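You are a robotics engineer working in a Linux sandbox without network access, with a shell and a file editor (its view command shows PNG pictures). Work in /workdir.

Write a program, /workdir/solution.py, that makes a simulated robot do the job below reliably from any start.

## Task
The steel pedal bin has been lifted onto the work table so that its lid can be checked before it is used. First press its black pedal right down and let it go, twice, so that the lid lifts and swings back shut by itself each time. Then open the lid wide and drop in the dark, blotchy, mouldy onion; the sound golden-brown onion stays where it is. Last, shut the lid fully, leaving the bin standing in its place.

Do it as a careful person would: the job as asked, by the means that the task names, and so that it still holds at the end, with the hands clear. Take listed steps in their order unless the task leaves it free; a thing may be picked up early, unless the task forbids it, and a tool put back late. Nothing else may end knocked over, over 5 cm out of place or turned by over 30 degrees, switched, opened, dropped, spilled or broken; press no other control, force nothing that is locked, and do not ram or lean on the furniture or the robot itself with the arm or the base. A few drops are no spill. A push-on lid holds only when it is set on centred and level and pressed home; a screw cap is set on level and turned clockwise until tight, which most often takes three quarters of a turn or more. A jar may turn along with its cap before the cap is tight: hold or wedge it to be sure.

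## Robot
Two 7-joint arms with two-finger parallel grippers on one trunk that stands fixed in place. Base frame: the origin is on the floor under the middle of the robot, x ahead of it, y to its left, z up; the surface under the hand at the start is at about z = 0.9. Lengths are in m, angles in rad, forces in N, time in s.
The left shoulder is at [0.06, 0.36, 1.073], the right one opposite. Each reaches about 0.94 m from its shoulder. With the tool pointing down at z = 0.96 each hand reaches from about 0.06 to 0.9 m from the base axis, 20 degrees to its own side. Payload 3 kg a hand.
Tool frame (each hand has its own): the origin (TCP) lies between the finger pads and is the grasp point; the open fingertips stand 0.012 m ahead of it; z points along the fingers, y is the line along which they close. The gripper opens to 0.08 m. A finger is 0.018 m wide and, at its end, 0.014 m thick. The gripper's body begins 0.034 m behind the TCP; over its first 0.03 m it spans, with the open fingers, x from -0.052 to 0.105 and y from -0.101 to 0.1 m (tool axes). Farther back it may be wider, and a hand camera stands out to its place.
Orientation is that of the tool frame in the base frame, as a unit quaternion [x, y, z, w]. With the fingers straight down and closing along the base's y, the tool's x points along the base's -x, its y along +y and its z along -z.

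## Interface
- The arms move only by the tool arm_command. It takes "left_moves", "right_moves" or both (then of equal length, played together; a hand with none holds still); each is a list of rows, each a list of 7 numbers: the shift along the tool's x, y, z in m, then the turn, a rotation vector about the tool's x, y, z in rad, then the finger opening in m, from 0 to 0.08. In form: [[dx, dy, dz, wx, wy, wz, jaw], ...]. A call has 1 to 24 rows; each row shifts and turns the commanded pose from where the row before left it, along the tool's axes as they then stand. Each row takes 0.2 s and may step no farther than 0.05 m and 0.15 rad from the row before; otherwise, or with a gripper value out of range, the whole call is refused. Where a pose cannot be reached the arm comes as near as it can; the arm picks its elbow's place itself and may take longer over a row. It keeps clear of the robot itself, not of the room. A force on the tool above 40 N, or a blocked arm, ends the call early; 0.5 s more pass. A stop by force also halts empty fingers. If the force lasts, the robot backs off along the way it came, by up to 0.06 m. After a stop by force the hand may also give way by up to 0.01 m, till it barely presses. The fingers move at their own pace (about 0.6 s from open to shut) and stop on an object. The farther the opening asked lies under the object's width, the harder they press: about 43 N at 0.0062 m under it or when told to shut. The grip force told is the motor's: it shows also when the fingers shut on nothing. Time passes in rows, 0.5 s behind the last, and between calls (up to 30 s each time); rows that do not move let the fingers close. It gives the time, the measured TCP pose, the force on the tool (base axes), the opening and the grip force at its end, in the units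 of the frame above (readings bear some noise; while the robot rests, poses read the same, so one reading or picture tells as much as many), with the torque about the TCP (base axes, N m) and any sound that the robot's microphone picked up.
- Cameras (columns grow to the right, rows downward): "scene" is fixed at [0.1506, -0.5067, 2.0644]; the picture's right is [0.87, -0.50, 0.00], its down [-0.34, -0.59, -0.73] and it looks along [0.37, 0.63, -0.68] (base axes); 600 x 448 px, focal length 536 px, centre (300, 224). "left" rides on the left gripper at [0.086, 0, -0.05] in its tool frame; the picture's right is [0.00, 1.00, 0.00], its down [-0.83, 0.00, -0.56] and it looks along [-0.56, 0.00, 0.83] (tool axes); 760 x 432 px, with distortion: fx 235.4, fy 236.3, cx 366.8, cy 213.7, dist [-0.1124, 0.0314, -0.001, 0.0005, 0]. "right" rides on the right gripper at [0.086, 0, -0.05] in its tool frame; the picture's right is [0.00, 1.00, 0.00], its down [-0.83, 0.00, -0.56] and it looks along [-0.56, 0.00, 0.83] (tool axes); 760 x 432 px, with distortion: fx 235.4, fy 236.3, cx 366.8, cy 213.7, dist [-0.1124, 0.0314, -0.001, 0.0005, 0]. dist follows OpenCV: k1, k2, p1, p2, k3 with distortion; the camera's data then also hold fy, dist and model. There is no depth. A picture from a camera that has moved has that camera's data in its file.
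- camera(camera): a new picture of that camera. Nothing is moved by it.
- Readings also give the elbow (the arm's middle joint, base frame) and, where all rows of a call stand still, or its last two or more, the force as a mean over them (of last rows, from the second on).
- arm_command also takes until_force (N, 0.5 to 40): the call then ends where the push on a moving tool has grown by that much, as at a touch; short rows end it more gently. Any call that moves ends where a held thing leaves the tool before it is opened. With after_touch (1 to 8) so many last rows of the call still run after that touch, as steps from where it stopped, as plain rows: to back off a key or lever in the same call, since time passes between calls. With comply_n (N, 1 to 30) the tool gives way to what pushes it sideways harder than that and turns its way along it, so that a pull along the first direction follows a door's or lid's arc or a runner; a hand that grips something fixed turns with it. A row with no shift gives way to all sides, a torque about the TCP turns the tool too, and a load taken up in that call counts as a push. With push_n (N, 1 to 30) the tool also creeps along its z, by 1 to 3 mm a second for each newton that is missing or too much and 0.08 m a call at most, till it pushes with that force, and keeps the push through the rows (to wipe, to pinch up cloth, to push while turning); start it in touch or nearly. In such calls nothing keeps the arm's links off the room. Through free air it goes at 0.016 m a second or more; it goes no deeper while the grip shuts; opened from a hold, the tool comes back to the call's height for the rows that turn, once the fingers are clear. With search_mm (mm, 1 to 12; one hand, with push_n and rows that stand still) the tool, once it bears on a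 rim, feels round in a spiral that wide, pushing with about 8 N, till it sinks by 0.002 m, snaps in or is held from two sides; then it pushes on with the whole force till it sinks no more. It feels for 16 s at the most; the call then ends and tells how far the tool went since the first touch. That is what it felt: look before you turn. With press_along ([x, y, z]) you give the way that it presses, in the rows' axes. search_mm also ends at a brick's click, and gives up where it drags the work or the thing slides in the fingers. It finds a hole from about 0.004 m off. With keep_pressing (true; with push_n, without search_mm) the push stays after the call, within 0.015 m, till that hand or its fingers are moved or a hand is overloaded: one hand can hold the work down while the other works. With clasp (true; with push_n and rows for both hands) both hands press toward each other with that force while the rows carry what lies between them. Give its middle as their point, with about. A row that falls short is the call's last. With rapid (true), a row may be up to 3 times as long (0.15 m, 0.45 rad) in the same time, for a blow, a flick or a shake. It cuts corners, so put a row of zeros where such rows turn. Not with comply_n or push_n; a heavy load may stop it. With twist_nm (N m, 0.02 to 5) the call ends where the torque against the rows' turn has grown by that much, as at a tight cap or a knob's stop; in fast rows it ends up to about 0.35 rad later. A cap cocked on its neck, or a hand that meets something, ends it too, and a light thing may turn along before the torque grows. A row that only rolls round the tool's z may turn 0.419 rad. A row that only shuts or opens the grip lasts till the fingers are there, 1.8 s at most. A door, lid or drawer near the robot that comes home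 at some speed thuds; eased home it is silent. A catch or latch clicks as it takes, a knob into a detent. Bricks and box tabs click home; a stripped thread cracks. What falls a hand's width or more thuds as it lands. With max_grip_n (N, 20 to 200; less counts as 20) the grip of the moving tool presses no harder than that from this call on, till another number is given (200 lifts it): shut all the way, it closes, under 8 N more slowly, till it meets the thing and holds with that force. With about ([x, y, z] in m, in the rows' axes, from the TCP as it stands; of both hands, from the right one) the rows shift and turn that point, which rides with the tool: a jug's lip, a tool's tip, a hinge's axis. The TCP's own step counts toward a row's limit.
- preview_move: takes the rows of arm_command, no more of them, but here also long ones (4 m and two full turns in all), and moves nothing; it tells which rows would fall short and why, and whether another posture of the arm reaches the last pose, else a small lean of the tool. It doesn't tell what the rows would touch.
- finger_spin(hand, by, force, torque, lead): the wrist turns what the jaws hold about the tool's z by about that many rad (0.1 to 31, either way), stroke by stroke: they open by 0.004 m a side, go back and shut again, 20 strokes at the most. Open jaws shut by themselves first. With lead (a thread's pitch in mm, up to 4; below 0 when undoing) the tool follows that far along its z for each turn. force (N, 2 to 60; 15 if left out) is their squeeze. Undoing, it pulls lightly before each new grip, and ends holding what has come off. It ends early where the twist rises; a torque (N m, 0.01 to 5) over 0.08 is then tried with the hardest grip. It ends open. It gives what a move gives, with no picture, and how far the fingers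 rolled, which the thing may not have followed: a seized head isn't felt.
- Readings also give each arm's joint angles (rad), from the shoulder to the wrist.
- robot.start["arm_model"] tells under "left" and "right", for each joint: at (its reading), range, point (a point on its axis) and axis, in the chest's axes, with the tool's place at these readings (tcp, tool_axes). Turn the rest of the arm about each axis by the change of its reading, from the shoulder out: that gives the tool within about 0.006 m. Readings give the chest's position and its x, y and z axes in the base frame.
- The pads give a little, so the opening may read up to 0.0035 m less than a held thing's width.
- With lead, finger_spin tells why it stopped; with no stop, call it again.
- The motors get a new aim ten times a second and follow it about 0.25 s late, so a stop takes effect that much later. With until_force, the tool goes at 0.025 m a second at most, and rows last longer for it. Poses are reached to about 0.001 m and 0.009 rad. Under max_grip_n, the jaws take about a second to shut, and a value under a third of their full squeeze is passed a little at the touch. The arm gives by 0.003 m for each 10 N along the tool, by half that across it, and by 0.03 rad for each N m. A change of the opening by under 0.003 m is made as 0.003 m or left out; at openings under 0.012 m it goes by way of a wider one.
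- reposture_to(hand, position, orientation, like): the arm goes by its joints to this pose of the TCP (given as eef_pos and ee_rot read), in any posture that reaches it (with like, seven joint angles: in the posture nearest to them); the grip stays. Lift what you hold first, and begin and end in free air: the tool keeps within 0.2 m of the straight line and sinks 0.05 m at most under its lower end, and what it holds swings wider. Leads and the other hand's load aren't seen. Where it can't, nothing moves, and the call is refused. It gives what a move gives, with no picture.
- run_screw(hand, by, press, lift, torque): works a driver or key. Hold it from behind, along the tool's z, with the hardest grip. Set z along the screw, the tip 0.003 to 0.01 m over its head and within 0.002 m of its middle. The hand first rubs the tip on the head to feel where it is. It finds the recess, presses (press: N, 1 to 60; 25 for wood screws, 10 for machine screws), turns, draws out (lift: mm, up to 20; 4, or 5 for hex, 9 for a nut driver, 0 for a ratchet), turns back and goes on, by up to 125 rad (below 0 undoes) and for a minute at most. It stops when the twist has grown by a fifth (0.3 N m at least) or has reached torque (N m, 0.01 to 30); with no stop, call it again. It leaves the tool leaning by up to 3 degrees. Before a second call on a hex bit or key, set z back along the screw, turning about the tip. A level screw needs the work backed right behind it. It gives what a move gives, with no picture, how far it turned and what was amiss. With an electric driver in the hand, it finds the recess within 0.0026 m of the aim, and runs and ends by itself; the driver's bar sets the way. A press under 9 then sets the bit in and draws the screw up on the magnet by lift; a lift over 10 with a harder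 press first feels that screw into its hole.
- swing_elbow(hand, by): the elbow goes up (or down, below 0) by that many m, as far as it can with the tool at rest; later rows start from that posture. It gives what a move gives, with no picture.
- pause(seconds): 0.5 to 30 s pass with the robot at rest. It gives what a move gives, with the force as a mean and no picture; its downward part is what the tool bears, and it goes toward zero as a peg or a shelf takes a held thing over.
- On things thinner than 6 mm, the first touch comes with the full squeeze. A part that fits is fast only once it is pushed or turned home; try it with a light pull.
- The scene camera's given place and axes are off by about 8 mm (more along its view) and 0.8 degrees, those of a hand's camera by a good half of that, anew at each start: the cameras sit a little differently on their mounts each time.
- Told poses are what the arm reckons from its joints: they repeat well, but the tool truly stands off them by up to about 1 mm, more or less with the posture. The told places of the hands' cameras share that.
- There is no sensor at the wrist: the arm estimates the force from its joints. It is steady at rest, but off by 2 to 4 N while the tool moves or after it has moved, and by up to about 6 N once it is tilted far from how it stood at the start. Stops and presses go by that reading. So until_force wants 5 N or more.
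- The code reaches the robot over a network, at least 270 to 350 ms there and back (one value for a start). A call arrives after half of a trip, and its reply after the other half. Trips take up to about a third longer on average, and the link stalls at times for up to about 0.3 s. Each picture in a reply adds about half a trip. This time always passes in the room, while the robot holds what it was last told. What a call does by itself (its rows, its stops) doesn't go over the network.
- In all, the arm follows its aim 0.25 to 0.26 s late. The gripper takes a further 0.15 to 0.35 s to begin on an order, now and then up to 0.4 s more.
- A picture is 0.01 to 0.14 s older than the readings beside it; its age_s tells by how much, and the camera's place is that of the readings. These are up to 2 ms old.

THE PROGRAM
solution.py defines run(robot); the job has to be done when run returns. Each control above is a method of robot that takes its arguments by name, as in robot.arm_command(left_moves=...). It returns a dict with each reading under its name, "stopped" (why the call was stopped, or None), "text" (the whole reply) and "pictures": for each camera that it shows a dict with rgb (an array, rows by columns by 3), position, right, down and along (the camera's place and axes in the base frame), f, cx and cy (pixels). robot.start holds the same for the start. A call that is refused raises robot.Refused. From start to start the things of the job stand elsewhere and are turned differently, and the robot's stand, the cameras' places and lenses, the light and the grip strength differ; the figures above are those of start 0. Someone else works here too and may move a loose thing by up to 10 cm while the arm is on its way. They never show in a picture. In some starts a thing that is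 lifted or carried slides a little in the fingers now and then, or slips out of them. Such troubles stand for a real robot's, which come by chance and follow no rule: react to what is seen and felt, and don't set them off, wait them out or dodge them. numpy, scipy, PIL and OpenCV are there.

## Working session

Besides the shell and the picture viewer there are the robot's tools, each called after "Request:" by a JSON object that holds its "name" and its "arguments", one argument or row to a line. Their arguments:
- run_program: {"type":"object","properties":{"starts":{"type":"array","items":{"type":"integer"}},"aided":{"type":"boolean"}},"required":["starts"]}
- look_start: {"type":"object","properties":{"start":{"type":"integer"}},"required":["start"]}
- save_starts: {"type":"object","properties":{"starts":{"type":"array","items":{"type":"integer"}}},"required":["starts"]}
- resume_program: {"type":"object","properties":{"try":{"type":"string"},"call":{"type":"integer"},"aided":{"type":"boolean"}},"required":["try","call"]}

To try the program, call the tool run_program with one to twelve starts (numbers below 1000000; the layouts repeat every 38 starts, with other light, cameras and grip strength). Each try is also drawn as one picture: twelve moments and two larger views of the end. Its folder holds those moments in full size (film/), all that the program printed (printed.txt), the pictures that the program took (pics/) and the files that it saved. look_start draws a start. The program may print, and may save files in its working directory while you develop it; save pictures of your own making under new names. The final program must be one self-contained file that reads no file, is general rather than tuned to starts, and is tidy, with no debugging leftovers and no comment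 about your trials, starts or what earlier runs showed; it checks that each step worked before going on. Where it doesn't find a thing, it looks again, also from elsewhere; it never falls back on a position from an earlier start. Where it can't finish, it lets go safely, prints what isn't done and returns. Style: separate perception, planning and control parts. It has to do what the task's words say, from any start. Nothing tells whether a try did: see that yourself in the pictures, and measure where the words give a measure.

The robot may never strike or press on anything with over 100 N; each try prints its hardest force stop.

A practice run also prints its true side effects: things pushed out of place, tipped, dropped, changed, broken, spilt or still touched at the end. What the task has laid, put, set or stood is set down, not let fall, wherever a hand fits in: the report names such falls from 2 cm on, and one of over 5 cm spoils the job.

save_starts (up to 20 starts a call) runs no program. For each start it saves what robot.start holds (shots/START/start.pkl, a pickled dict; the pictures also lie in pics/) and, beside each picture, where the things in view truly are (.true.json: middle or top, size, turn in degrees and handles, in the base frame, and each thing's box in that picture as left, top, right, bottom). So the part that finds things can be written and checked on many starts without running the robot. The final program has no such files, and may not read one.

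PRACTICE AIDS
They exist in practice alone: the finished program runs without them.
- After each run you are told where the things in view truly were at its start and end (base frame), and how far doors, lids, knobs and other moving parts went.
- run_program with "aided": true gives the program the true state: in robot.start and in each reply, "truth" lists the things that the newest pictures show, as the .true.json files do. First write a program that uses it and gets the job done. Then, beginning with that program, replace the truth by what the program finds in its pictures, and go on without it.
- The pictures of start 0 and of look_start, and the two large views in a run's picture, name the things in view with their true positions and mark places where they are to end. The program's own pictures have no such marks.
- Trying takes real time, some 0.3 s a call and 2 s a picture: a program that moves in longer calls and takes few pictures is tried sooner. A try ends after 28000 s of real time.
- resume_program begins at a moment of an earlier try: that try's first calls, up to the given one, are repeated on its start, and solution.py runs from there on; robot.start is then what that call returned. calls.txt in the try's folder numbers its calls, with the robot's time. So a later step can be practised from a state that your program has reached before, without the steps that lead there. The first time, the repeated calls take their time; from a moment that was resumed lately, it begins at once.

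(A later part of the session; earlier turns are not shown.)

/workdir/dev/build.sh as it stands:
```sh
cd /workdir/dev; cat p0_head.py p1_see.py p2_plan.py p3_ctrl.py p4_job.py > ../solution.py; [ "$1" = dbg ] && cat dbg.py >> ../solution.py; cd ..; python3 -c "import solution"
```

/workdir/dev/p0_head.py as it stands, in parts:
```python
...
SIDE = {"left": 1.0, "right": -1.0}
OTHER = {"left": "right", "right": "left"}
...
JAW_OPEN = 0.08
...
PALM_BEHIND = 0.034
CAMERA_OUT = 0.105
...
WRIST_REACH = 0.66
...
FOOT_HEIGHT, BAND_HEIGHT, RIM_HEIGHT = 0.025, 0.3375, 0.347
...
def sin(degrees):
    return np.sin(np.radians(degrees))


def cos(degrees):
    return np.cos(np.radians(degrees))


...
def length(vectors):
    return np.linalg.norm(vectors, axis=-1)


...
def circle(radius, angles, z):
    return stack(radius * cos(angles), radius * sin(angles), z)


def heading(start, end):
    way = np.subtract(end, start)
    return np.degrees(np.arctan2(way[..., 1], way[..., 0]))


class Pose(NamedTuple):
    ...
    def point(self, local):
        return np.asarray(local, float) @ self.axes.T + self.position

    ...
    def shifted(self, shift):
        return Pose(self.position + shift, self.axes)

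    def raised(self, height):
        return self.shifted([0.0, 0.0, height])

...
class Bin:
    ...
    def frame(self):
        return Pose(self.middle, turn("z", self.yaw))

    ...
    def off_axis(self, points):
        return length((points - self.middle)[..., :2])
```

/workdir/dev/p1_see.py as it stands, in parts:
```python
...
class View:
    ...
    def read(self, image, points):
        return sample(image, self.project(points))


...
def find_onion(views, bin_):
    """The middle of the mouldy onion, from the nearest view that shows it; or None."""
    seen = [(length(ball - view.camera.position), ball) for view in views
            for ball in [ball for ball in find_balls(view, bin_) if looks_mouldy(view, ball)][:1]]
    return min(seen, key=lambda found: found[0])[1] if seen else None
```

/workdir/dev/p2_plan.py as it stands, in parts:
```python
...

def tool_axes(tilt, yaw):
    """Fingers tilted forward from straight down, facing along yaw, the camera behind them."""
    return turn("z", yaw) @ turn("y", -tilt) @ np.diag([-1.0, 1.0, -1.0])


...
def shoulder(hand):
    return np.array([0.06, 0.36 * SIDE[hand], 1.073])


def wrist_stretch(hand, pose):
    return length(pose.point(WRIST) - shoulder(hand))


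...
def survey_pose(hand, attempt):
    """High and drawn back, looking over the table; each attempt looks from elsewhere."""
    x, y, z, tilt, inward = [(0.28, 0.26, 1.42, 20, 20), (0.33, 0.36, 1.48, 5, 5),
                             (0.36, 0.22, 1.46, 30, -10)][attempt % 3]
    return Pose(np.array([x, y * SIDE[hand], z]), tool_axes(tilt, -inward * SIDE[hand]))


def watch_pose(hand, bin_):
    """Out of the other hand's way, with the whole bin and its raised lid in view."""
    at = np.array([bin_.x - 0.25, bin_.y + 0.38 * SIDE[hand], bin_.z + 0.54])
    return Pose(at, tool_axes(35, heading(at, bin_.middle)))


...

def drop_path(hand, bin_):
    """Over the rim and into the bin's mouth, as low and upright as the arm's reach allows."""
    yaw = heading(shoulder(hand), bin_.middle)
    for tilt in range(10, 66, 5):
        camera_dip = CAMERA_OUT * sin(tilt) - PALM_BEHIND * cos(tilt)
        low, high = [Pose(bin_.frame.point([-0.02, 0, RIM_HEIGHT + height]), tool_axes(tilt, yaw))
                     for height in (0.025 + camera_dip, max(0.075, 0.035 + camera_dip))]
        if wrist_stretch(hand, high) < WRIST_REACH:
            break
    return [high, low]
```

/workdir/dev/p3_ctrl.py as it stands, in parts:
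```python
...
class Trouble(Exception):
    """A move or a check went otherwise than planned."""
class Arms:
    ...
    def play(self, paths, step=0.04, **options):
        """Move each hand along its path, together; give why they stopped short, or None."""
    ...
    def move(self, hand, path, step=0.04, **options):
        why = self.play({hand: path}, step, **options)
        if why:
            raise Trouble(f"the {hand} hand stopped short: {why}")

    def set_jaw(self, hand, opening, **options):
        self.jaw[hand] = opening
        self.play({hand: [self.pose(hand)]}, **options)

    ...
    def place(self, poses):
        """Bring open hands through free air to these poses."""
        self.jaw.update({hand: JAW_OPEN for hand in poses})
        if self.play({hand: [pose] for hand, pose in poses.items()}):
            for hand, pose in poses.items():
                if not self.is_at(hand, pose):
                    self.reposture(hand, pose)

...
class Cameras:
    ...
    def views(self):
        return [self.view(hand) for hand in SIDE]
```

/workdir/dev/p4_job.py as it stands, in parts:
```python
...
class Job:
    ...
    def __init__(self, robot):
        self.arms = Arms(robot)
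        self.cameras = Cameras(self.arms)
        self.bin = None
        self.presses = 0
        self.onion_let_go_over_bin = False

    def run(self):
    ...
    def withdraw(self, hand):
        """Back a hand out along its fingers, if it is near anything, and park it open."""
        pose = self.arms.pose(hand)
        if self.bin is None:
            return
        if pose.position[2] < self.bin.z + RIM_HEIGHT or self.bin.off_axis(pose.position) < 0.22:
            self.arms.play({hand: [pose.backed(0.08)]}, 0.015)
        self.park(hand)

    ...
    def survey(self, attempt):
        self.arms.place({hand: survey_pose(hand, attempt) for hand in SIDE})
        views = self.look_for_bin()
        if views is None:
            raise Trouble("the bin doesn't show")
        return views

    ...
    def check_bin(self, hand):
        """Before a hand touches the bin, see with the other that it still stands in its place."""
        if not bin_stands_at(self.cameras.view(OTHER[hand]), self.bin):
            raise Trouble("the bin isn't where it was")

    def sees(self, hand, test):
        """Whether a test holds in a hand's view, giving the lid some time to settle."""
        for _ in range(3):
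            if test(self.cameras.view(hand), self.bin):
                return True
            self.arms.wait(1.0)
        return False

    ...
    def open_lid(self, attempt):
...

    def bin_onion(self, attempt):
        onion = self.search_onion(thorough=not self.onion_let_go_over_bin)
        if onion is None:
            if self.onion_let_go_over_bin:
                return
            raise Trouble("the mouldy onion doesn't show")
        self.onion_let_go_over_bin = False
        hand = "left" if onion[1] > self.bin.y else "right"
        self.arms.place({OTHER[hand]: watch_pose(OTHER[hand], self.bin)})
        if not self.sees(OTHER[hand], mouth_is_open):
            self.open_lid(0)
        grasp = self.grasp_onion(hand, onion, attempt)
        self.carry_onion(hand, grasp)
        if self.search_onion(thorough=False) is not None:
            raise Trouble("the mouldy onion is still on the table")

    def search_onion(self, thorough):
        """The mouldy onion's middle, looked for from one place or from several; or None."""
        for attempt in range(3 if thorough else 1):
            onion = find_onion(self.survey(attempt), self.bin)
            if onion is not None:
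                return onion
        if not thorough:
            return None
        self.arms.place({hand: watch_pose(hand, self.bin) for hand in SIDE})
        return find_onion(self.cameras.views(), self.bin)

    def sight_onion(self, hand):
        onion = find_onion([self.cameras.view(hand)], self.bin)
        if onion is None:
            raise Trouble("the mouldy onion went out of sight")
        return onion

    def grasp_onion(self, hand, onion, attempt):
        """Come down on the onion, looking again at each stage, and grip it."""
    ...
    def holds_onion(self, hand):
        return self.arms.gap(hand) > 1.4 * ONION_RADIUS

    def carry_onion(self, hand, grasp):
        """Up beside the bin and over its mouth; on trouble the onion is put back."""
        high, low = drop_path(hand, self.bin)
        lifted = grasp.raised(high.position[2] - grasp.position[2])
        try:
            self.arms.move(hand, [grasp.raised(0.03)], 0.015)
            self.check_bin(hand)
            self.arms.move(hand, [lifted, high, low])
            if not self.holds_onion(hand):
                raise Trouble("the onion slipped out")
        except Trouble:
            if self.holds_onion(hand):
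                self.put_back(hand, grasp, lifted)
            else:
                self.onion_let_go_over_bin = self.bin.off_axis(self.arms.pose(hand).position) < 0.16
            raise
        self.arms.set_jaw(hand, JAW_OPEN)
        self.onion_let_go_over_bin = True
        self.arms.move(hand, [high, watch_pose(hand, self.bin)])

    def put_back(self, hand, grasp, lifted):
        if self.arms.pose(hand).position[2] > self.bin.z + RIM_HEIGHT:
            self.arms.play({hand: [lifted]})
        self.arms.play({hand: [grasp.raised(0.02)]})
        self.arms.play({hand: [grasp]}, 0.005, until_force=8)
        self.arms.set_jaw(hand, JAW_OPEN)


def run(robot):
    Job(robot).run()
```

```bash
cd /workdir; cut -c1-170 runs/011_start79/dbg.txt; echo ======; cut -c1-170 runs/011_start47/dbg.txt | tail -n +22 | grep -v "place \|find_bin" 
```

```text
2 survey l err [-0.3 -1.4  0. ] F [-1.9, 0.9, -0.7] gap 0.0799 [ 0.2 -1.   0.1  2.   0.1  1.7 -0.1]  
2 survey r err [-0.1  0.2 -0.6] F [1.6, 0.4, -2.3] gap 0.0799 [ 0.2 -1.   0.1  2.   0.1  1.7 -0.1]  
    find_bin [ 0.5482 -0.1518  0.8997 -0.2744]
8 face_bin r err [-0.3 -0.4  1. ] F [0.8, 0.5, -0.4] gap 0.0799 [ 0.  -0.9  0.4  2.1  0.2  1.6  0.4]  
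8 face_bin l err [0.7 1.  0.6] F [-2.9, 1.1, -0.6] gap 0.0799 [ 0.5 -1.  -0.1  2.1  0.3  1.5 -0.5]  
    find_bin [ 0.5484 -0.151   0.8999 -0.2661]
13 work_pedal r err [-0.7 -0.  -0.5] F [-1.8, -0.1, 0.3] gap 0.0 [-0.1 -0.6  0.8  2.9  0.4  0.4  0.4]  
    bin_stands_at True
16 press_pedal r err [0.4 0.3 3.7] F [-1.5, -3.2, 8.3] gap 0.0 [-0.2 -0.4  0.9  2.9  0.4  0.3  0.4] click 
19 press_pedal r err [ 0.6  0.5 12.9] F [-1.2, -1.5, 3.6] gap 0.0 [-0.2 -0.4  1.   2.9  0.4  0.2  0.4]  stopped in row 11 (right hand): the force on the tool changed by a
22 work_pedal r err [ 0.1  1.  -0.9] F [-0.2, -0.8, -2.1] gap 0.0 [-0.1 -0.6  0.8  2.9  0.4  0.4  0.4] thud 
    lid_is_shut True
26 press_pedal r err [-0.1  0.1  3.6] F [-2.0, 2.1, 7.8] gap 0.0 [-0.2 -0.4  0.9  2.9  0.4  0.3  0.4] click 
29 press_pedal r err [ 0.4  0.2 13. ] F [-1.5, 2.8, 2.8] gap 0.0 [-0.2 -0.4  0.9  2.9  0.4  0.2  0.4]  stopped in row 11 (right hand): the force on the tool changed by as
32 work_pedal r err [-0.8 -1.1 -0.7] F [-0.1, 0.0, -2.9] gap 0.0 [-0.1 -0.6  0.8  2.9  0.4  0.4  0.4] thud 
    lid_is_shut True
35 work_pedal r err [0.3 1.2 0.6] F [0.2, -0.9, -2.2] gap 0.0 [ 0.  -0.9  0.4  2.1  0.2  1.6  0.4]  
37 face_bin r err [ 0.5 -0.4 -0.6] F [-0.8, -0.9, -1.2] gap 0.0799 [ 0.  -0.9  0.4  2.1  0.2  1.6  0.4]  
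37 face_bin l err [-0.1 -0.5  0.3] F [-2.5, 2.4, -0.7] gap 0.0799 [ 0.5 -1.  -0.1  2.1  0.3  1.5 -0.5]  
    find_bin [ 0.5487 -0.1511  0.8999 -0.2907]
41 open_lid r err [0.1 0.6 0.3] F [-1.4, 1.1, 1.1] gap 0.0 [ 0.1 -1.3  0.7  2.9  0.2  0.5  0.5]  
    bin_stands_at True
43 open_lid r err [-0.1 -0.3 -0.4] F [-2.3, 1.6, -0.1] gap 0.0 [-0.  -1.1  0.7  2.8  0.2  0.4  0.4]  
53 open_lid r err [0.  1.1 0.2] F [-1.0, 1.7, -0.6] gap 0.0 [-1.1 -0.5  1.1  2.   0.1 -0.2  0.4]  
55 open_lid r err [ 0.3 -0.2 -0.4] F [0.3, 0.5, -0.8] gap 0.0 [ 0.4 -0.9 -0.2  2.3  0.1  0.7 -0.3]  
57 park r err [-1.4  0.5 -0.9] F [-0.2, 0.1, -2.6] gap 0.0799 [ 0.6 -1.  -0.6  1.8 -0.   1.9 -0.9]  
    raised_lid_angle 94.0
62 survey l err [-0.4  0.2 -0.5] F [-1.0, 1.5, -1.2] gap 0.0799 [ 0.2 -1.   0.1  2.   0.1  1.7 -0.1]  
62 survey r err [1.8 0.  0.1] F [0.6, -1.3, -1.2] gap 0.0799 [-0.2 -1.   0.2  2.   0.3  1.8 -0.3]  
    find_bin [ 0.5491 -0.152   0.8999 -0.3764]
    find_onion [0.4002 0.0998 0.9299]
67 bin_onion r err [0.6 0.7 0.9] F [-0.2, 1.2, -1.9] gap 0.0799 [ 0.1 -0.8 -0.6  1.7  0.2  1.9 -1.2]  
72 grasp_onion l err [-0.2 -1.3  0. ] F [-0.8, -2.1, -0.6] gap 0.0799 [ 0.  -0.1  0.3  2.1  0.5  1.6  0.8]  
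    find_onion [0.4023 0.1006 0.9299]
74 grasp_onion l err [ 0.5 -0.   0.3] F [-0.3, -1.1, 0.2] gap 0.0799 [0.  0.  0.3 2.2 0.5 1.4 0.7]  
    find_onion [0.4023 0.101  0.9298]
76 grasp_onion l err [0.3 0.1 0.1] F [-1.0, -0.9, 1.4] gap 0.0799 [0.  0.  0.3 2.3 0.5 1.3 0.7]  
    find_onion [0.402  0.1011 0.9298]
80 grasp_onion l err [-0.3 -0.4  0.1] F [0.6, -0.9, 2.2] gap 0.0799 [0.1 0.1 0.3 2.4 0.6 1.1 0.7]  
82 grasp_onion l err [0.2 0.3 0. ] F [0.6, -0.9, 2.3] gap 0.0714 [0.1 0.1 0.3 2.4 0.6 1.1 0.7]  
83 carry_onion l err [ 0.3  0.7 -0.6] F [-0.2, -2.0, -2.1] gap 0.0714 [0.1 0.  0.3 2.4 0.6 1.2 0.7]  
    bin_stands_at True
92 carry_onion l err [ 1.4 -2.2 -0.8] F [-2.7, 1.6, -0.9] gap 0.0714 [ 0.4  0.2  0.5  1.5 -0.1  1.   0.1]  
93 carry_onion l err [-0.1  0.   0.7] F [-2.6, 1.4, -0.2] gap 0.0799 [ 0.4  0.2  0.5  1.5 -0.1  1.   0.1] thud 
96 carry_onion l err [-0.7 -0.2 -1. ] F [-1.6, -1.3, 1.0] gap 0.0799 [ 0.3 -1.  -0.1  2.1  0.3  1.5 -0.6]  
100 survey l err [1.3 0.  0.4] F [-2.2, 1.1, -2.1] gap 0.0799 [ 0.  -1.   0.1  2.   0.2  1.7 -0.2]  
100 survey r err [-0.5 -1.   0. ] F [-0.8, 0.3, -1.1] gap 0.0799 [-0.2 -1.   0.2  2.   0.3  1.8 -0.3]  
    find_bin [ 0.5499 -0.1516  0.8999 -0.296 ]
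    find_onion None
105 face_bin r err [ 0.   0.7 -0.3] F [-0.1, -0.8, -0.9] gap 0.0799 [-0.4 -1.   0.5  2.1  0.5  1.7  0.1]  
105 face_bin l err [-1.1  0.7  0.1] F [-2.6, 1.3, -2.1] gap 0.0799 [ 0.3 -1.  -0.   2.1  0.3  1.5 -0.6]  
    find_bin [ 0.5488 -0.1512  0.9    -0.3356]
    raised_lid_angle 94.0
110 lower_lid r err [-0.4 -0.5  0.2] F [1.4, 3.2, -3.1] gap 0.0799 [ 0.3 -0.3 -0.4  2.1  1.6  1.1 -1.8]  
    bin_stands_at True
113 lower_lid r err [-0.7 -0.8  0.5] F [0.1, 2.7, -1.6] gap 0.0799 [ 0.3 -0.1 -0.3  1.9  1.7  1.  -1.8]  
116 lower_lid r err [-0.2  0.5 -0.8] F [-0.5, 2.1, -3.0] gap 0.0799 [ 0.3 -0.5 -0.3  2.2  1.6  0.9 -1.8]  
124 lower_lid r err [0.2 0.7 0.6] F [-3.1, 2.2, -1.9] gap 0.0799 [-0.3 -1.4  0.8  2.8  0.9  0.6 -0.1]  
126 lower_lid r err [ 0.2  0.3 -0.6] F [-0.7, 0.9, -1.4] gap 0.0799 [-0.3 -1.4  0.8  2.9  0.9  0.5 -0.1]  
129 lower_lid r err [ 0.4 -1.4  1.2] F [-1.4, -2.3, -2.9] gap 0.0799 [-0.4 -1.   0.5  2.1  0.4  1.7  0.1]  
132 park r err [ 1.   0.7 -0.2] F [-0.8, 1.2, 0.9] gap 0.0799 [ 0.1 -0.8 -0.6  1.7  0.2  1.9 -1.2]  
    lid_is_shut True
    lid_is_shut True
======
    bin_stands_at True
48 open_lid r err [-0.1 -0.4 -0.7] F [1.7, -0.5, 0.0] gap 0.0 [-0.5 -0.4  0.8  2.4 -0.5  0.1  0.8]  
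57 open_lid r err [-0.2 -1.3 -0.1] F [1.8, -0.1, 0.4] gap 0.0 [-2.5 -0.6  2.4  1.1 -0.5  0.   0.8]  
61 open_lid r err [0.7 1.  0.2] F [2.6, -0.3, 0.2] gap 0.0 [-2.3  0.3  2.4  1.8  0.2  0.6 -0.5]  
63 park r err [-1.2 -0.5 -1.2] F [0.8, -2.2, 1.2] gap 0.08 [-2.2  0.6  2.1  1.4  0.1  1.7 -1. ]  
    raised_lid_angle 94.0
73 survey l err [0.1 1.1 0.4] F [0.8, 1.3, 0.3] gap 0.08 [ 0.2 -1.   0.1  2.   0.1  1.7 -0.1]  
73 survey r err [-0.5  0.4  0.2] F [-0.3, -2.8, 1.6] gap 0.08 [ 0.2 -0.9  0.1  2.   0.1  1.7 -0. ]  
    find_onion [0.5988 0.1004 0.9297]
79 bin_onion r err [0.4 0.8 0.5] F [0.8, -2.7, 2.1] gap 0.08 [ 0.7 -0.4 -1.   1.4  0.3  1.8 -1.2]  
84 grasp_onion l err [-0.7  1.  -0.3] F [-0.1, 1.5, -1.3] gap 0.08 [0.  0.4 0.2 1.5 0.5 1.6 1. ]  
    find_onion [0.6017 0.1029 0.9297]
87 grasp_onion l err [ 0.1 -0.2 -0.1] F [0.8, 1.1, -1.1] gap 0.08 [0.  0.5 0.2 1.6 0.5 1.4 0.9]  
    find_onion [0.6021 0.1033 0.9296]
90 grasp_onion l err [1.  0.6 0.1] F [0.1, 2.0, -1.2] gap 0.08 [0.1 0.5 0.2 1.7 0.5 1.4 0.9]  
    find_onion [0.6018 0.1031 0.9296]
94 grasp_onion l err [-0.1 -0.6 -0.6] F [1.0, 2.8, -1.6] gap 0.08 [0.1 0.5 0.2 1.8 0.5 1.2 0.9]  
96 grasp_onion l err [0.  0.2 0.1] F [1.1, 2.7, -1.1] gap 0.0727 [0.1 0.5 0.2 1.8 0.5 1.2 0.9]  
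97 carry_onion l err [ 0.5  0.2 -0.2] F [0.0, 2.1, -4.3] gap 0.0727 [0.1 0.4 0.2 1.8 0.5 1.3 0.9]  
    bin_stands_at True
101 carry_onion l err [-127.9  254.4   -0.9] F [0.3, 0.9, -3.6] gap 0.072 [0.1 0.7 0.3 0.5 0.6 2.2 1.5]  out of reach
102 put_back l err [-1.4 -0.9 -9.4] F [1.4, 2.0, -3.7] gap 0.072 [0.1 0.6 0.3 0.5 0.6 2.2 1.5]  
106 put_back l err [-1.4  0.4 -0.5] F [0.7, 1.0, -1.9] gap 0.0715 [0.1 0.5 0.2 1.8 0.5 1.3 0.9]  
107 put_back l err [-0.7 -0.4  3.6] F [0.5, 1.7, -0.1] gap 0.0715 [0.1 0.5 0.2 1.8 0.5 1.2 0.9]  stopped in row 4 (left hand): the force on the tool changed by as much as
109 put_back l err [-0.1  0.   0. ] F [0.6, 1.5, -0.1] gap 0.08 [0.1 0.5 0.2 1.8 0.5 1.2 0.9]  
111 withdraw l err [ 0.3  0.7 -0.3] F [1.1, 1.3, -1.7] gap 0.08 [0.1 0.5 0.2 1.6 0.5 1.4 0.9]  
115 park l err [-0.1  2.3 -0.9] F [2.1, 0.2, -0.2] gap 0.08 [ 0.1 -0.4 -0.   1.7  0.5  1.4 -0.9]  
119 park r err [ 1.4  0.4 -0. ] F [1.5, -2.7, 3.0] gap 0.08 [ 0.7 -0.4 -1.   1.4  0.3  1.8 -1.2]  
123 survey l err [-0.3 -0.7  0.3] F [0.8, 1.2, -0.6] gap 0.08 [ 0.3 -0.9  0.   2.   0.   1.7  0. ]  
123 survey r err [ 1.5  0.6 -0.3] F [1.3, -2.3, -1.6] gap 0.08 [ 0.2 -1.   0.1  2.   0.1  1.7 -0. ]  
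    find_onion [0.6    0.0986 0.9298]
128 bin_onion r err [ 0.6  1.3 -0.9] F [1.8, -3.3, 3.7] gap 0.08 [ 0.7 -0.3 -1.   1.4  0.3  1.8 -1.2]  
133 grasp_onion l err [-0.1  1.  -0.8] F [0.9, 1.9, -2.0] gap 0.08 [0.2 0.4 0.  1.5 0.5 1.6 1. ]  
    find_onion [0.6029 0.1016 0.9298]
135 grasp_onion l err [-0.2 -0.1 -0.1] F [2.2, 1.0, -0.2] gap 0.08 [0.2 0.5 0.  1.6 0.6 1.5 0.9]  
    find_onion [0.6032 0.1016 0.9297]
137 grasp_onion l err [-0.1  0.7 -0.2] F [1.2, 2.2, -0.1] gap 0.08 [0.2 0.5 0.  1.7 0.6 1.4 0.9]  
    find_onion [0.6031 0.101  0.9296]
142 grasp_onion l err [-0.   0.   0.8] F [1.7, 1.6, -0.1] gap 0.08 [0.3 0.5 0.  1.8 0.6 1.3 0.8]  
144 grasp_onion l err [0.1 0.3 0. ] F [1.7, 1.7, 0.0] gap 0.0722 [0.3 0.5 0.  1.8 0.6 1.3 0.8]  
145 carry_onion l err [-0.4  0.4 -0.8] F [1.4, 2.1, -3.7] gap 0.0722 [0.2 0.4 0.  1.8 0.6 1.3 0.9]  
    bin_stands_at True
149 carry_onion l err [-128.6  254.    -0.7] F [0.1, 0.8, -2.8] gap 0.0722 [0.1 0.6 0.2 0.5 0.6 2.2 1.5]  out of reach
150 put_back l err [ -1.9  -0.2 -10.7] F [0.1, 1.2, -2.6] gap 0.0722 [0.1 0.7 0.2 0.4 0.6 2.2 1.5]  
153 put_back l err [-0.3 -1.5  0.1] F [1.2, 1.7, -1.3] gap 0.0722 [0.2 0.5 0.1 1.8 0.6 1.3 0.9]  
155 put_back l err [-0.1  0.1  0.5] F [0.4, 0.3, 0.3] gap 0.0722 [0.2 0.5 0.1 1.8 0.6 1.2 0.9]  
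156 put_back l err [ 0.  0. -1.] F [0.0, 0.7, -0.1] gap 0.08 [0.2 0.5 0.1 1.8 0.6 1.2 0.8]  
158 withdraw l err [-0.3  0.2  0.2] F [0.1, 2.0, -1.7] gap 0.08 [0.1 0.5 0.1 1.6 0.5 1.4 0.9]  
163 park l err [ 0.3 -1.3  0.8] F [1.0, 1.0, -1.2] gap 0.08 [ 0.2 -0.4 -0.1  1.7  0.4  1.4 -0.8]  
165 park r err [0.1 0.5 0.2] F [0.0, -2.9, 0.6] gap 0.08 [ 0.7 -0.4 -1.   1.4  0.3  1.7 -1.2]  
169 survey l err [ 0.2 -0.5 -0.2] F [0.7, 0.6, -0.8] gap 0.08 [ 0.3 -0.9  0.   2.   0.   1.7  0. ]  
169 survey r err [-0.8 -1.5  1. ] F [0.8, -2.8, 0.3] gap 0.08 [ 0.2 -1.   0.1  2.   0.1  1.7 -0.1]  
    find_onion [0.6003 0.0979 0.9298]
174 bin_onion r err [0.2 1.4 0.9] F [2.6, -2.5, 1.0] gap 0.08 [ 0.8 -0.4 -1.   1.4  0.3  1.7 -1.2]  
180 grasp_onion l err [0.9 0.2 0.1] F [0.6, 0.6, -0.1] gap 0.08 [0.1 0.2 0.  1.7 0.6 1.4 1.1]  
    find_onion [0.6026 0.1016 0.9298]
182 grasp_onion l err [ 0.2 -0.7  0.9] F [0.6, 0.1, -0.3] gap 0.08 [0.1 0.3 0.1 1.8 0.7 1.3 1. ]  
    find_onion [0.6026 0.1016 0.9296]
185 grasp_onion l err [ 0.2  0.4 -0.7] F [0.7, 1.2, -1.0] gap 0.08 [0.1 0.4 0.1 1.9 0.7 1.2 1. ]  
    find_onion [0.6031 0.1012 0.9296]
189 grasp_onion l err [-0.2  0.2  0.8] F [1.7, 1.0, 0.0] gap 0.08 [0.2 0.4 0.1 1.9 0.7 1.1 1. ]  
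191 grasp_onion l err [0.  0.1 0.3] F [1.6, 0.9, -0.1] gap 0.0722 [0.2 0.4 0.1 1.9 0.7 1.1 1. ]  
192 carry_onion l err [ 0.3 -0.4 -0.8] F [1.0, 2.2, -3.0] gap 0.0722 [0.2 0.4 0.1 1.9 0.7 1.1 1. ]  
    bin_stands_at True
200 carry_onion l err [ 0.  -0.3  0.1] F [2.1, 2.1, -1.7] gap 0.072 [ 0.5  0.5  0.2  1.1 -0.2  0.4  0.2]  
202 carry_onion l err [0.  0.1 0.2] F [0.3, 0.8, -1.1] gap 0.08 [ 0.5  0.5  0.2  1.1 -0.2  0.4  0.2] thud 
206 carry_onion l err [0.2 0.1 0.8] F [2.4, 0.3, 0.3] gap 0.08 [ 0.1 -0.4 -0.   1.7  0.5  1.4 -0.9]  
208 survey l err [ 0.9 -0.6  0.6] F [1.8, 1.5, -0.8] gap 0.08 [-0.1 -1.   0.2  2.   0.2  1.8 -0.2]  
208 survey r err [-0.9 -0.5 -0.5] F [1.5, -3.4, 2.6] gap 0.08 [ 0.2 -1.   0.1  2.   0.1  1.7 -0.1]  
    find_onion None
214 face_bin r err [-0.7  1.9  0.9] F [-1.1, -3.7, 0.0] gap 0.08 [ 0.  -0.3  0.4  1.8  0.   1.4  0.4]  
214 face_bin l err [ 0.   0.9 -0.5] F [0.9, 0.2, -1.1] gap 0.08 [ 0.1 -0.4 -0.   1.7  0.4  1.4 -0.8]  
    raised_lid_angle 94.0
221 lower_lid r err [ 0.4  0.5 -0. ] F [1.1, -4.0, 2.3] gap 0.08 [ 0.1  0.4 -0.3  1.3  1.7  1.2 -1.7]  
    bin_stands_at True
224 lower_lid r err [-1.   0.3  0.1] F [2.9, -3.0, 2.3] gap 0.08 [ 0.1  0.6 -0.2  0.9  1.7  1.1 -1.5]  
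227 lower_lid r err [-0.2  0.1 -0.3] F [1.3, -3.0, 0.7] gap 0.08 [ 0.2  0.2 -0.2  1.6  1.7  1.  -1.8]  
234 lower_lid r err [ 0.4 -0.5 -0.1] F [3.0, 0.6, -1.5] gap 0.08 [-0.4 -0.5  0.6  2.4 -0.4  0.   0.7]  
237 lower_lid r err [0.1 0.8 0.8] F [2.4, -0.7, 0.2] gap 0.08 [-0.5 -0.5  0.7  2.5 -0.4 -0.   0.7]  
240 lower_lid r err [-0.1 -1.2 -0.4] F [-0.4, -0.1, 2.6] gap 0.08 [ 0.1 -0.3  0.3  1.8 -0.   1.4  0.4]  
244 park r err [-1.1  0.6 -0.1] F [1.1, -2.4, 1.9] gap 0.08 [ 0.3 -0.2 -0.8  1.4  0.5  1.8 -1.3]  
    lid_is_shut True
    lid_is_shut True
```

View /workdir/runs/011_start79/film.png

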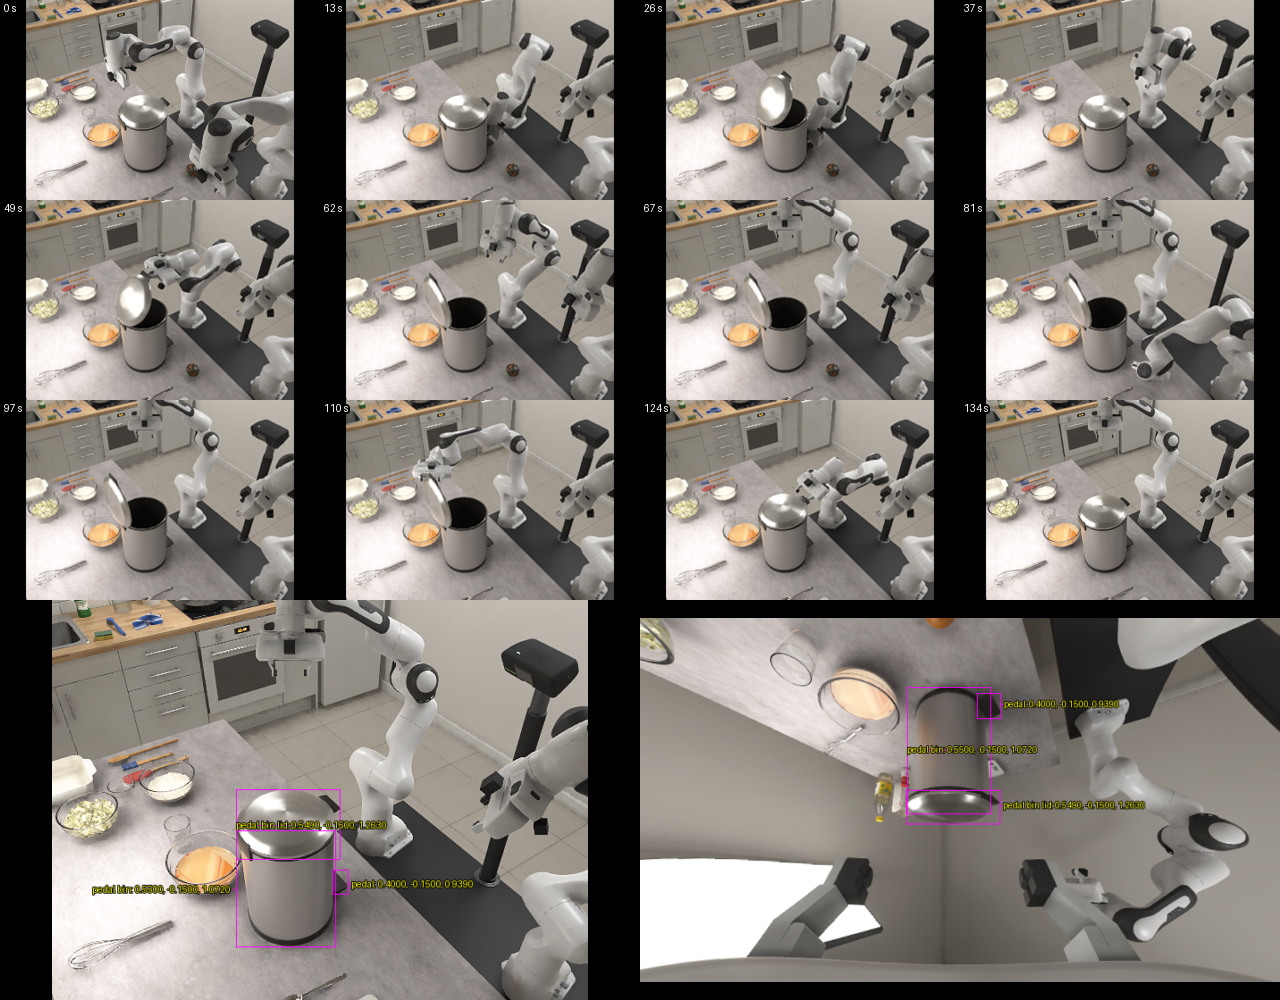

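```bash
cd /workdir; python3 - <<'EOF'
s=open('dev/p2_plan.py').read()
a=s.index('def drop_path')
s=s[:a]+'''def carry_path(hand, grasp, bin_):
    """Clear of the bin's wall, up beside it, over the rim and down into its mouth.

    The hand ends as low and upright as the arm's reach allows.
    """
    yaw = heading(shoulder(hand), bin_.middle)
    for tilt in range(10, 66, 5):
        camera_dip = CAMERA_OUT * sin(tilt) - PALM_BEHIND * cos(tilt)
        over = Pose(bin_.frame.point([-0.02, 0, RIM_HEIGHT + max(0.075, 0.035 + camera_dip)]),
                    tool_axes(tilt, yaw))
        if wrist_stretch(hand, over) < WRIST_REACH:
            break
    outward = circle(max(0.0, 0.28 - bin_.off_axis(grasp.position)), heading(bin_.middle, grasp.position), 0)
    beside = over.shifted(bin_.frame.axes @ [-0.11, 0.25 * SIDE[hand], 0])
    return [grasp.shifted(outward).raised(0.09), beside, over, over.raised(min(camera_dip - 0.05, -0.01))]


'''
open('dev/p2_plan.py','w').write(s)
s=open('dev/p4_job.py').read()
a=s.index('    def carry_onion'); b=s.index('def run(robot)')
s=s[:a]+'''    def carry_onion(self, hand, grasp):
        """Carry the onion into the bin's mouth and let it go; on trouble it is put back."""
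        path = carry_path(hand, grasp, self.bin)
        try:
            self.arms.move(hand, [grasp.raised(0.03)], 0.015)
            self.check_bin(hand)
            self.arms.move(hand, path)
            if not self.holds_onion(hand):
                raise Trouble("the onion slipped out")
        except Trouble:
            if self.holds_onion(hand):
                self.put_back(hand, grasp, path)
            else:
                self.onion_fell_at_mouth = self.bin.off_axis(self.arms.pose(hand).position) < 0.16
            raise
        self.arms.set_jaw(hand, JAW_OPEN)
        self.onion_fell_at_mouth = True
        self.arms.move(hand, [path[-2], watch_pose(hand, self.bin)])

    def put_back(self, hand, grasp, path):
        here = self.arms.pose(hand).position
        nearest = int(np.argmin([length(pose.position - here) for pose in path]))
        self.arms.play({hand: path[nearest::-1] + [grasp.raised(0.02)]})
        self.arms.play({hand: [grasp]}, 0.005, until_force=8)
        self.arms.set_jaw(hand, JAW_OPEN)


'''+s[b:]
a=s.index('    def bin_onion'); b=s.index('    def sight_onion')
s=s[:a]+'''    def bin_onion(self, attempt):
        onion = self.search_onion()
        if onion is None and self.onion_fell_at_mouth:
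            return
        if onion is None:
            raise Trouble("the mouldy onion doesn't show")
        self.onion_fell_at_mouth = False
        hand = "left" if onion[1] > self.bin.y else "right"
        self.arms.place({OTHER[hand]: watch_pose(OTHER[hand], self.bin)})
        if not self.sees(OTHER[hand], mouth_is_open):
            self.open_lid(0)
        self.carry_onion(hand, self.grasp_onion(hand, onion, attempt))
        if find_onion(self.survey(0), self.bin) is not None:
            raise Trouble("the mouldy onion is still on the table")

    def search_onion(self):
        """The mouldy onion's middle, looked for from one place after another; or None."""
        for attempt in range(len(SURVEYS)):
            onion = find_onion(self.survey(attempt), self.bin)
            if onion is not None:
                return onion
        self.arms.place({hand: watch_pose(hand, self.bin) for hand in SIDE})
        return find_onion(self.cameras.views(), self.bin)

'''+s[b:]
s=s.replace('onion_let_go_over_bin','onion_fell_at_mouth')
s=s.replace('''        pose = self.arms.pose(hand)
        if self.bin is None:
            return
''','''        if self.bin is None:
            return
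        pose = self.arms.pose(hand)
''')
open('dev/p4_job.py','w').write(s)
s=open('dev/p2_plan.py').read()
s=s.replace('''    x, y, z, tilt, inward = [(0.28, 0.26, 1.42, 20, 20), (0.33, 0.36, 1.48, 5, 5),
                             (0.36, 0.22, 1.46, 30, -10)][attempt % 3]
''','''    x, y, z, tilt, inward = SURVEYS[attempt % len(SURVEYS)]
''').replace('''def tool_axes(''','''# Places to look over the table from: x, y to the hand's side, z, tilt, and turn inward.
SURVEYS = [(0.28, 0.26, 1.42, 20, 20), (0.33, 0.36, 1.48, 5, 5), (0.36, 0.22, 1.46, 30, -10)]


def tool_axes(''')
open('dev/p2_plan.py','w').write(s)
EOF
sh dev/build.sh dbg
```

```text
(no output)
```

Request:
{"name": "run_program", "arguments": {
  "starts": [39,40,42,43,44,46,49,85]
}}

```text
start 39: the program ran to its end; ended at 154 s after 68 calls; force stops 0; side effects: none; picture: runs/012_start39/film.png
truly, at the start (base frame, m): pedal middle [0.6, -0.1, 0.939], turned to -0.0 degrees (shut 0.0, open 6.0); pedal bin lid middle [0.749, -0.1, 1.263], turned to -0.0 degrees (shut 0.0, open 94.0); mouldy onion middle [0.6, 0.15, 0.939], turned -90.0 degrees; pedal bin middle [0.75, -0.1, 1.072], turned -90.0 degrees; onion middle [0.58, -0.4, 0.939], turned -90.0 degrees; kitchen scale tare button middle [0.744, 0.275, 0.919], slid to -0.0 (shut 0.0, open 0.002)
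truly, at the end (base frame, m): pedal middle [0.6, -0.1, 0.939], turned to -0.0 degrees (shut 0.0, open 6.0); pedal bin lid middle [0.749, -0.1, 1.263], turned to -0.0 degrees (shut 0.0, open 94.0); pedal bin middle [0.75, -0.1, 1.072], turned -90.0 degrees
truly, parts that move: pedal turns from 0 (shut) to 6 (open) degrees: -0 at the start, -0 to 6.4 on the way, -0 at the end; pedal bin lid turns from 0 (shut) to 94 (open) degrees: -0 at the start, -0 to 91.4 on the way, -0 at the end; kitchen scale tare button slides from 0 (shut) to 2 (open) mm: -0 at the start, -0 to -0 on the way, -0 at the end
Done: the pedal was pressed twice, the mouldy onion is in the bin, the lid is shut.

start 40: the program ran to its end; ended at 140 s after 68 calls; force stops 0; side effects: none; picture: runs/012_start40/film.png
truly, at the start (base frame, m): pedal middle [0.5, -0.05, 0.939], turned to -0.0 degrees (shut 0.0, open 6.0); pedal bin lid middle [0.649, -0.05, 1.263], turned to -0.0 degrees (shut 0.0, open 94.0); mouldy onion middle [0.5, 0.2, 0.939], turned -90.0 degrees; pedal bin middle [0.65, -0.05, 1.072], turned -90.0 degrees; onion middle [0.48, -0.35, 0.939], turned -90.0 degrees; kitchen scale tare button middle [0.644, 0.325, 0.919], slid to -0.0 (shut 0.0, open 0.002); kitchen scale middle [0.73, 0.38, 0.909], turned -90.0 degrees; large glass mixing bowl middle [0.8, -0.3, 0.952], turned -90.0 degrees
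truly, at the end (base frame, m): pedal middle [0.5, -0.05, 0.939], turned to -0.0 degrees (shut 0.0, open 6.0); pedal bin lid middle [0.649, -0.05, 1.263], turned to -0.0 degrees (shut 0.0, open 94.0); pedal bin middle [0.65, -0.05, 1.072], turned -90.0 degrees
truly, parts that move: pedal turns from 0 (shut) to 6 (open) degrees: -0 at the start, -0 to 6.4 on the way, -0 at the end; pedal bin lid turns from 0 (shut) to 94 (open) degrees: -0 at the start, -0 to 91.2 on the way, -0 at the end; kitchen scale tare button slides from 0 (shut) to 2 (open) mm: -0 at the start, -0 to -0 on the way, -0 at the end
Done: the pedal was pressed twice, the mouldy onion is in the bin, the lid is shut.

start 42: the program ran to its end; ended at 151 s after 68 calls; force stops 0; side effects: none; picture: runs/012_start42/film.png
truly, at the start (base frame, m): pedal middle [0.6, -0.1, 0.939], turned to -0.0 degrees (shut 0.0, open 6.0); pedal bin lid middle [0.749, -0.1, 1.263], turned to -0.0 degrees (shut 0.0, open 94.0); mouldy onion middle [0.6, 0.15, 0.939], turned -90.0 degrees; pedal bin middle [0.75, -0.1, 1.072], turned -90.0 degrees; onion middle [0.58, -0.4, 0.939], turned -90.0 degrees; kitchen scale tare button middle [0.744, 0.275, 0.919], slid to -0.0 (shut 0.0, open 0.002)
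truly, at the end (base frame, m): pedal middle [0.6, -0.1, 0.939], turned to -0.0 degrees (shut 0.0, open 6.0); pedal bin lid middle [0.749, -0.1, 1.263], turned to -0.0 degrees (shut 0.0, open 94.0); pedal bin middle [0.75, -0.1, 1.072], turned -90.0 degrees
truly, parts that move: pedal turns from 0 (shut) to 6 (open) degrees: -0 at the start, -0 to 6.3 on the way, -0 at the end; pedal bin lid turns from 0 (shut) to 94 (open) degrees: -0 at the start, -0 to 91 on the way, -0 at the end; kitchen scale tare button slides from 0 (shut) to 2 (open) mm: -0 at the start, -0 to -0 on the way, -0 at the end
Done: the pedal was pressed twice, the mouldy onion is in the bin, the lid is shut.

start 43: the program ran to its end; ended at 140 s after 68 calls; force stops 0; side effects: none; picture: runs/012_start43/film.png
truly, at the start (base frame, m): pedal middle [0.45, -0.05, 0.939], turned to -0.0 degrees (shut 0.0, open 6.0); pedal bin lid middle [0.599, -0.05, 1.263], turned to -0.0 degrees (shut 0.0, open 94.0); mouldy onion middle [0.45, 0.2, 0.939], turned -90.0 degrees; pedal bin middle [0.6, -0.05, 1.072], turned -90.0 degrees; kitchen scale tare button middle [0.594, 0.325, 0.919], slid to -0.0 (shut 0.0, open 0.002); onion middle [0.43, -0.35, 0.939], turned -90.0 degrees; large glass mixing bowl middle [0.75, -0.3, 0.952], turned -90.0 degrees; kitchen scale middle [0.68, 0.38, 0.909], turned -90.0 degrees; drinking glass middle [0.764, -0.478, 0.954], turned -90.0 degrees
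truly, at the end (base frame, m): pedal middle [0.45, -0.05, 0.939], turned to -0.0 degrees (shut 0.0, open 6.0); pedal bin lid middle [0.599, -0.05, 1.263], turned to -0.0 degrees (shut 0.0, open 94.0); pedal bin middle [0.6, -0.05, 1.072], turned -90.0 degrees
truly, parts that move: pedal turns from 0 (shut) to 6 (open) degrees: -0 at the start, -0 to 6.4 on the way, -0 at the end; pedal bin lid turns from 0 (shut) to 94 (open) degrees: -0 at the start, -0 to 94 on the way, -0 at the end; kitchen scale tare button slides from 0 (shut) to 2 (open) mm: -0 at the start, -0 to -0 on the way, -0 at the end
Done: the pedal was pressed twice, the mouldy onion is in the bin, the lid is shut.

start 44: the program ran to its end; ended at 137 s after 68 calls; force stops 1, the hardest at 40 N; side effects: none; picture: runs/012_start44/film.png
truly, at the start (base frame, m): pedal middle [0.45, -0.1, 0.939], turned to -0.0 degrees (shut 0.0, open 6.0); pedal bin lid middle [0.599, -0.1, 1.263], turned to -0.0 degrees (shut 0.0, open 94.0); mouldy onion middle [0.45, 0.15, 0.939], turned -90.0 degrees; pedal bin middle [0.6, -0.1, 1.072], turned -90.0 degrees; kitchen scale tare button middle [0.594, 0.275, 0.919], slid to -0.0 (shut 0.0, open 0.002); large glass mixing bowl middle [0.75, -0.35, 0.952], turned -90.0 degrees; onion middle [0.43, -0.4, 0.939], turned -90.0 degrees; kitchen scale middle [0.68, 0.33, 0.909], turned -90.0 degrees; drinking glass middle [0.764, -0.528, 0.954], turned -90.0 degrees
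truly, at the end (base frame, m): pedal middle [0.45, -0.1, 0.939], turned to -0.0 degrees (shut 0.0, open 6.0); pedal bin lid middle [0.599, -0.1, 1.263], turned to -0.0 degrees (shut 0.0, open 94.0); pedal bin middle [0.6, -0.1, 1.072], turned -90.0 degrees
truly, parts that move: pedal turns from 0 (shut) to 6 (open) degrees: -0 at the start, -0 to 6.4 on the way, -0 at the end; pedal bin lid turns from 0 (shut) to 94 (open) degrees: -0 at the start, -0 to 91.3 on the way, -0 at the end; kitchen scale tare button slides from 0 (shut) to 2 (open) mm: -0 at the start, -0 to -0 on the way, -0 at the end
Done: the pedal was pressed twice, the mouldy onion is in the bin, the lid is shut.

start 46: the program ran to its end; ended at 143 s after 68 calls; force stops 0; side effects: none; picture: runs/012_start46/film.png
truly, at the start (base frame, m): pedal middle [0.5, 0.0, 0.939], turned to -0.0 degrees (shut 0.0, open 6.0); pedal bin lid middle [0.649, 0.0, 1.263], turned to -0.0 degrees (shut 0.0, open 94.0); mouldy onion middle [0.5, 0.25, 0.939], turned -90.0 degrees; pedal bin middle [0.65, 0.0, 1.072], turned -90.0 degrees; onion middle [0.48, -0.3, 0.939], turned -90.0 degrees; kitchen scale tare button middle [0.644, 0.375, 0.919], slid to -0.0 (shut 0.0, open 0.002); kitchen scale middle [0.73, 0.43, 0.909], turned -90.0 degrees; large glass mixing bowl middle [0.8, -0.25, 0.952], turned -90.0 degrees; drinking glass middle [0.814, -0.428, 0.954], turned -90.0 degrees
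truly, at the end (base frame, m): pedal middle [0.5, 0.0, 0.939], turned to -0.0 degrees (shut 0.0, open 6.0); pedal bin lid middle [0.649, 0.0, 1.263], turned to -0.0 degrees (shut 0.0, open 94.0); pedal bin middle [0.65, 0.0, 1.072], turned -90.0 degrees
truly, parts that move: pedal turns from 0 (shut) to 6 (open) degrees: -0 at the start, -0 to 6.4 on the way, -0 at the end; pedal bin lid turns from 0 (shut) to 94 (open) degrees: -0 at the start, -0 to 91.3 on the way, -0 at the end; kitchen scale tare button slides from 0 (shut) to 2 (open) mm: -0 at the start, -0 to -0 on the way, -0 at the end
Done: the pedal was pressed twice, the mouldy onion is in the bin, the lid is shut.

start 49: the program ran to its end; ended at 144 s after 68 calls; force stops 0; side effects: none; picture: runs/012_start49/film.png
truly, at the start (base frame, m): pedal middle [0.5, -0.15, 0.939], turned to -0.0 degrees (shut 0.0, open 6.0); pedal bin lid middle [0.649, -0.15, 1.263], turned to -0.0 degrees (shut 0.0, open 94.0); mouldy onion middle [0.5, 0.1, 0.939], turned -90.0 degrees; pedal bin middle [0.65, -0.15, 1.072], turned -90.0 degrees; onion middle [0.48, -0.45, 0.939], turned -90.0 degrees; kitchen scale tare button middle [0.644, 0.225, 0.919], slid to -0.0 (shut 0.0, open 0.002); large glass mixing bowl middle [0.8, -0.4, 0.952], turned -90.0 degrees; kitchen scale middle [0.73, 0.28, 0.909], turned -90.0 degrees
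truly, at the end (base frame, m): pedal middle [0.5, -0.15, 0.939], turned to -0.0 degrees (shut 0.0, open 6.0); pedal bin lid middle [0.649, -0.15, 1.263], turned to -0.0 degrees (shut 0.0, open 94.0); pedal bin middle [0.65, -0.15, 1.072], turned -90.0 degrees
truly, parts that move: pedal turns from 0 (shut) to 6 (open) degrees: -0 at the start, -0 to 6.4 on the way, -0 at the end; pedal bin lid turns from 0 (shut) to 94 (open) degrees: -0 at the start, -0 to 91.4 on the way, -0 at the end; kitchen scale tare button slides from 0 (shut) to 2 (open) mm: -0 at the start, -0 to -0 on the way, -0 at the end
Done: the pedal was pressed twice, the mouldy onion is in the bin, the lid is shut.

start 85: the program ran to its end; ended at 142 s after 68 calls; force stops 0; side effects: none; picture: runs/012_start85/film.png
truly, at the start (base frame, m): pedal middle [0.6, -0.15, 0.939], turned to -0.0 degrees (shut 0.0, open 6.0); pedal bin lid middle [0.749, -0.15, 1.263], turned to -0.0 degrees (shut 0.0, open 94.0); mouldy onion middle [0.6, 0.1, 0.939], turned -90.0 degrees; pedal bin middle [0.75, -0.15, 1.072], turned -90.0 degrees; onion middle [0.58, -0.45, 0.939], turned -90.0 degrees; kitchen scale tare button middle [0.744, 0.225, 0.919], slid to -0.0 (shut 0.0, open 0.002)
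truly, at the end (base frame, m): pedal middle [0.6, -0.15, 0.939], turned to -0.0 degrees (shut 0.0, open 6.0); pedal bin lid middle [0.749, -0.15, 1.263], turned to -0.0 degrees (shut 0.0, open 94.0); pedal bin middle [0.75, -0.15, 1.072], turned -90.0 degrees
truly, parts that move: pedal turns from 0 (shut) to 6 (open) degrees: -0 at the start, -0 to 6.3 on the way, -0 at the end; pedal bin lid turns from 0 (shut) to 94 (open) degrees: -0 at the start, -0 to 91 on the way, -0 at the end; kitchen scale tare button slides from 0 (shut) to 2 (open) mm: -0 at the start, -0 to -0 on the way, -0 at the end
Done: the pedal was pressed twice, the mouldy onion is in the bin, the lid is shut.
```

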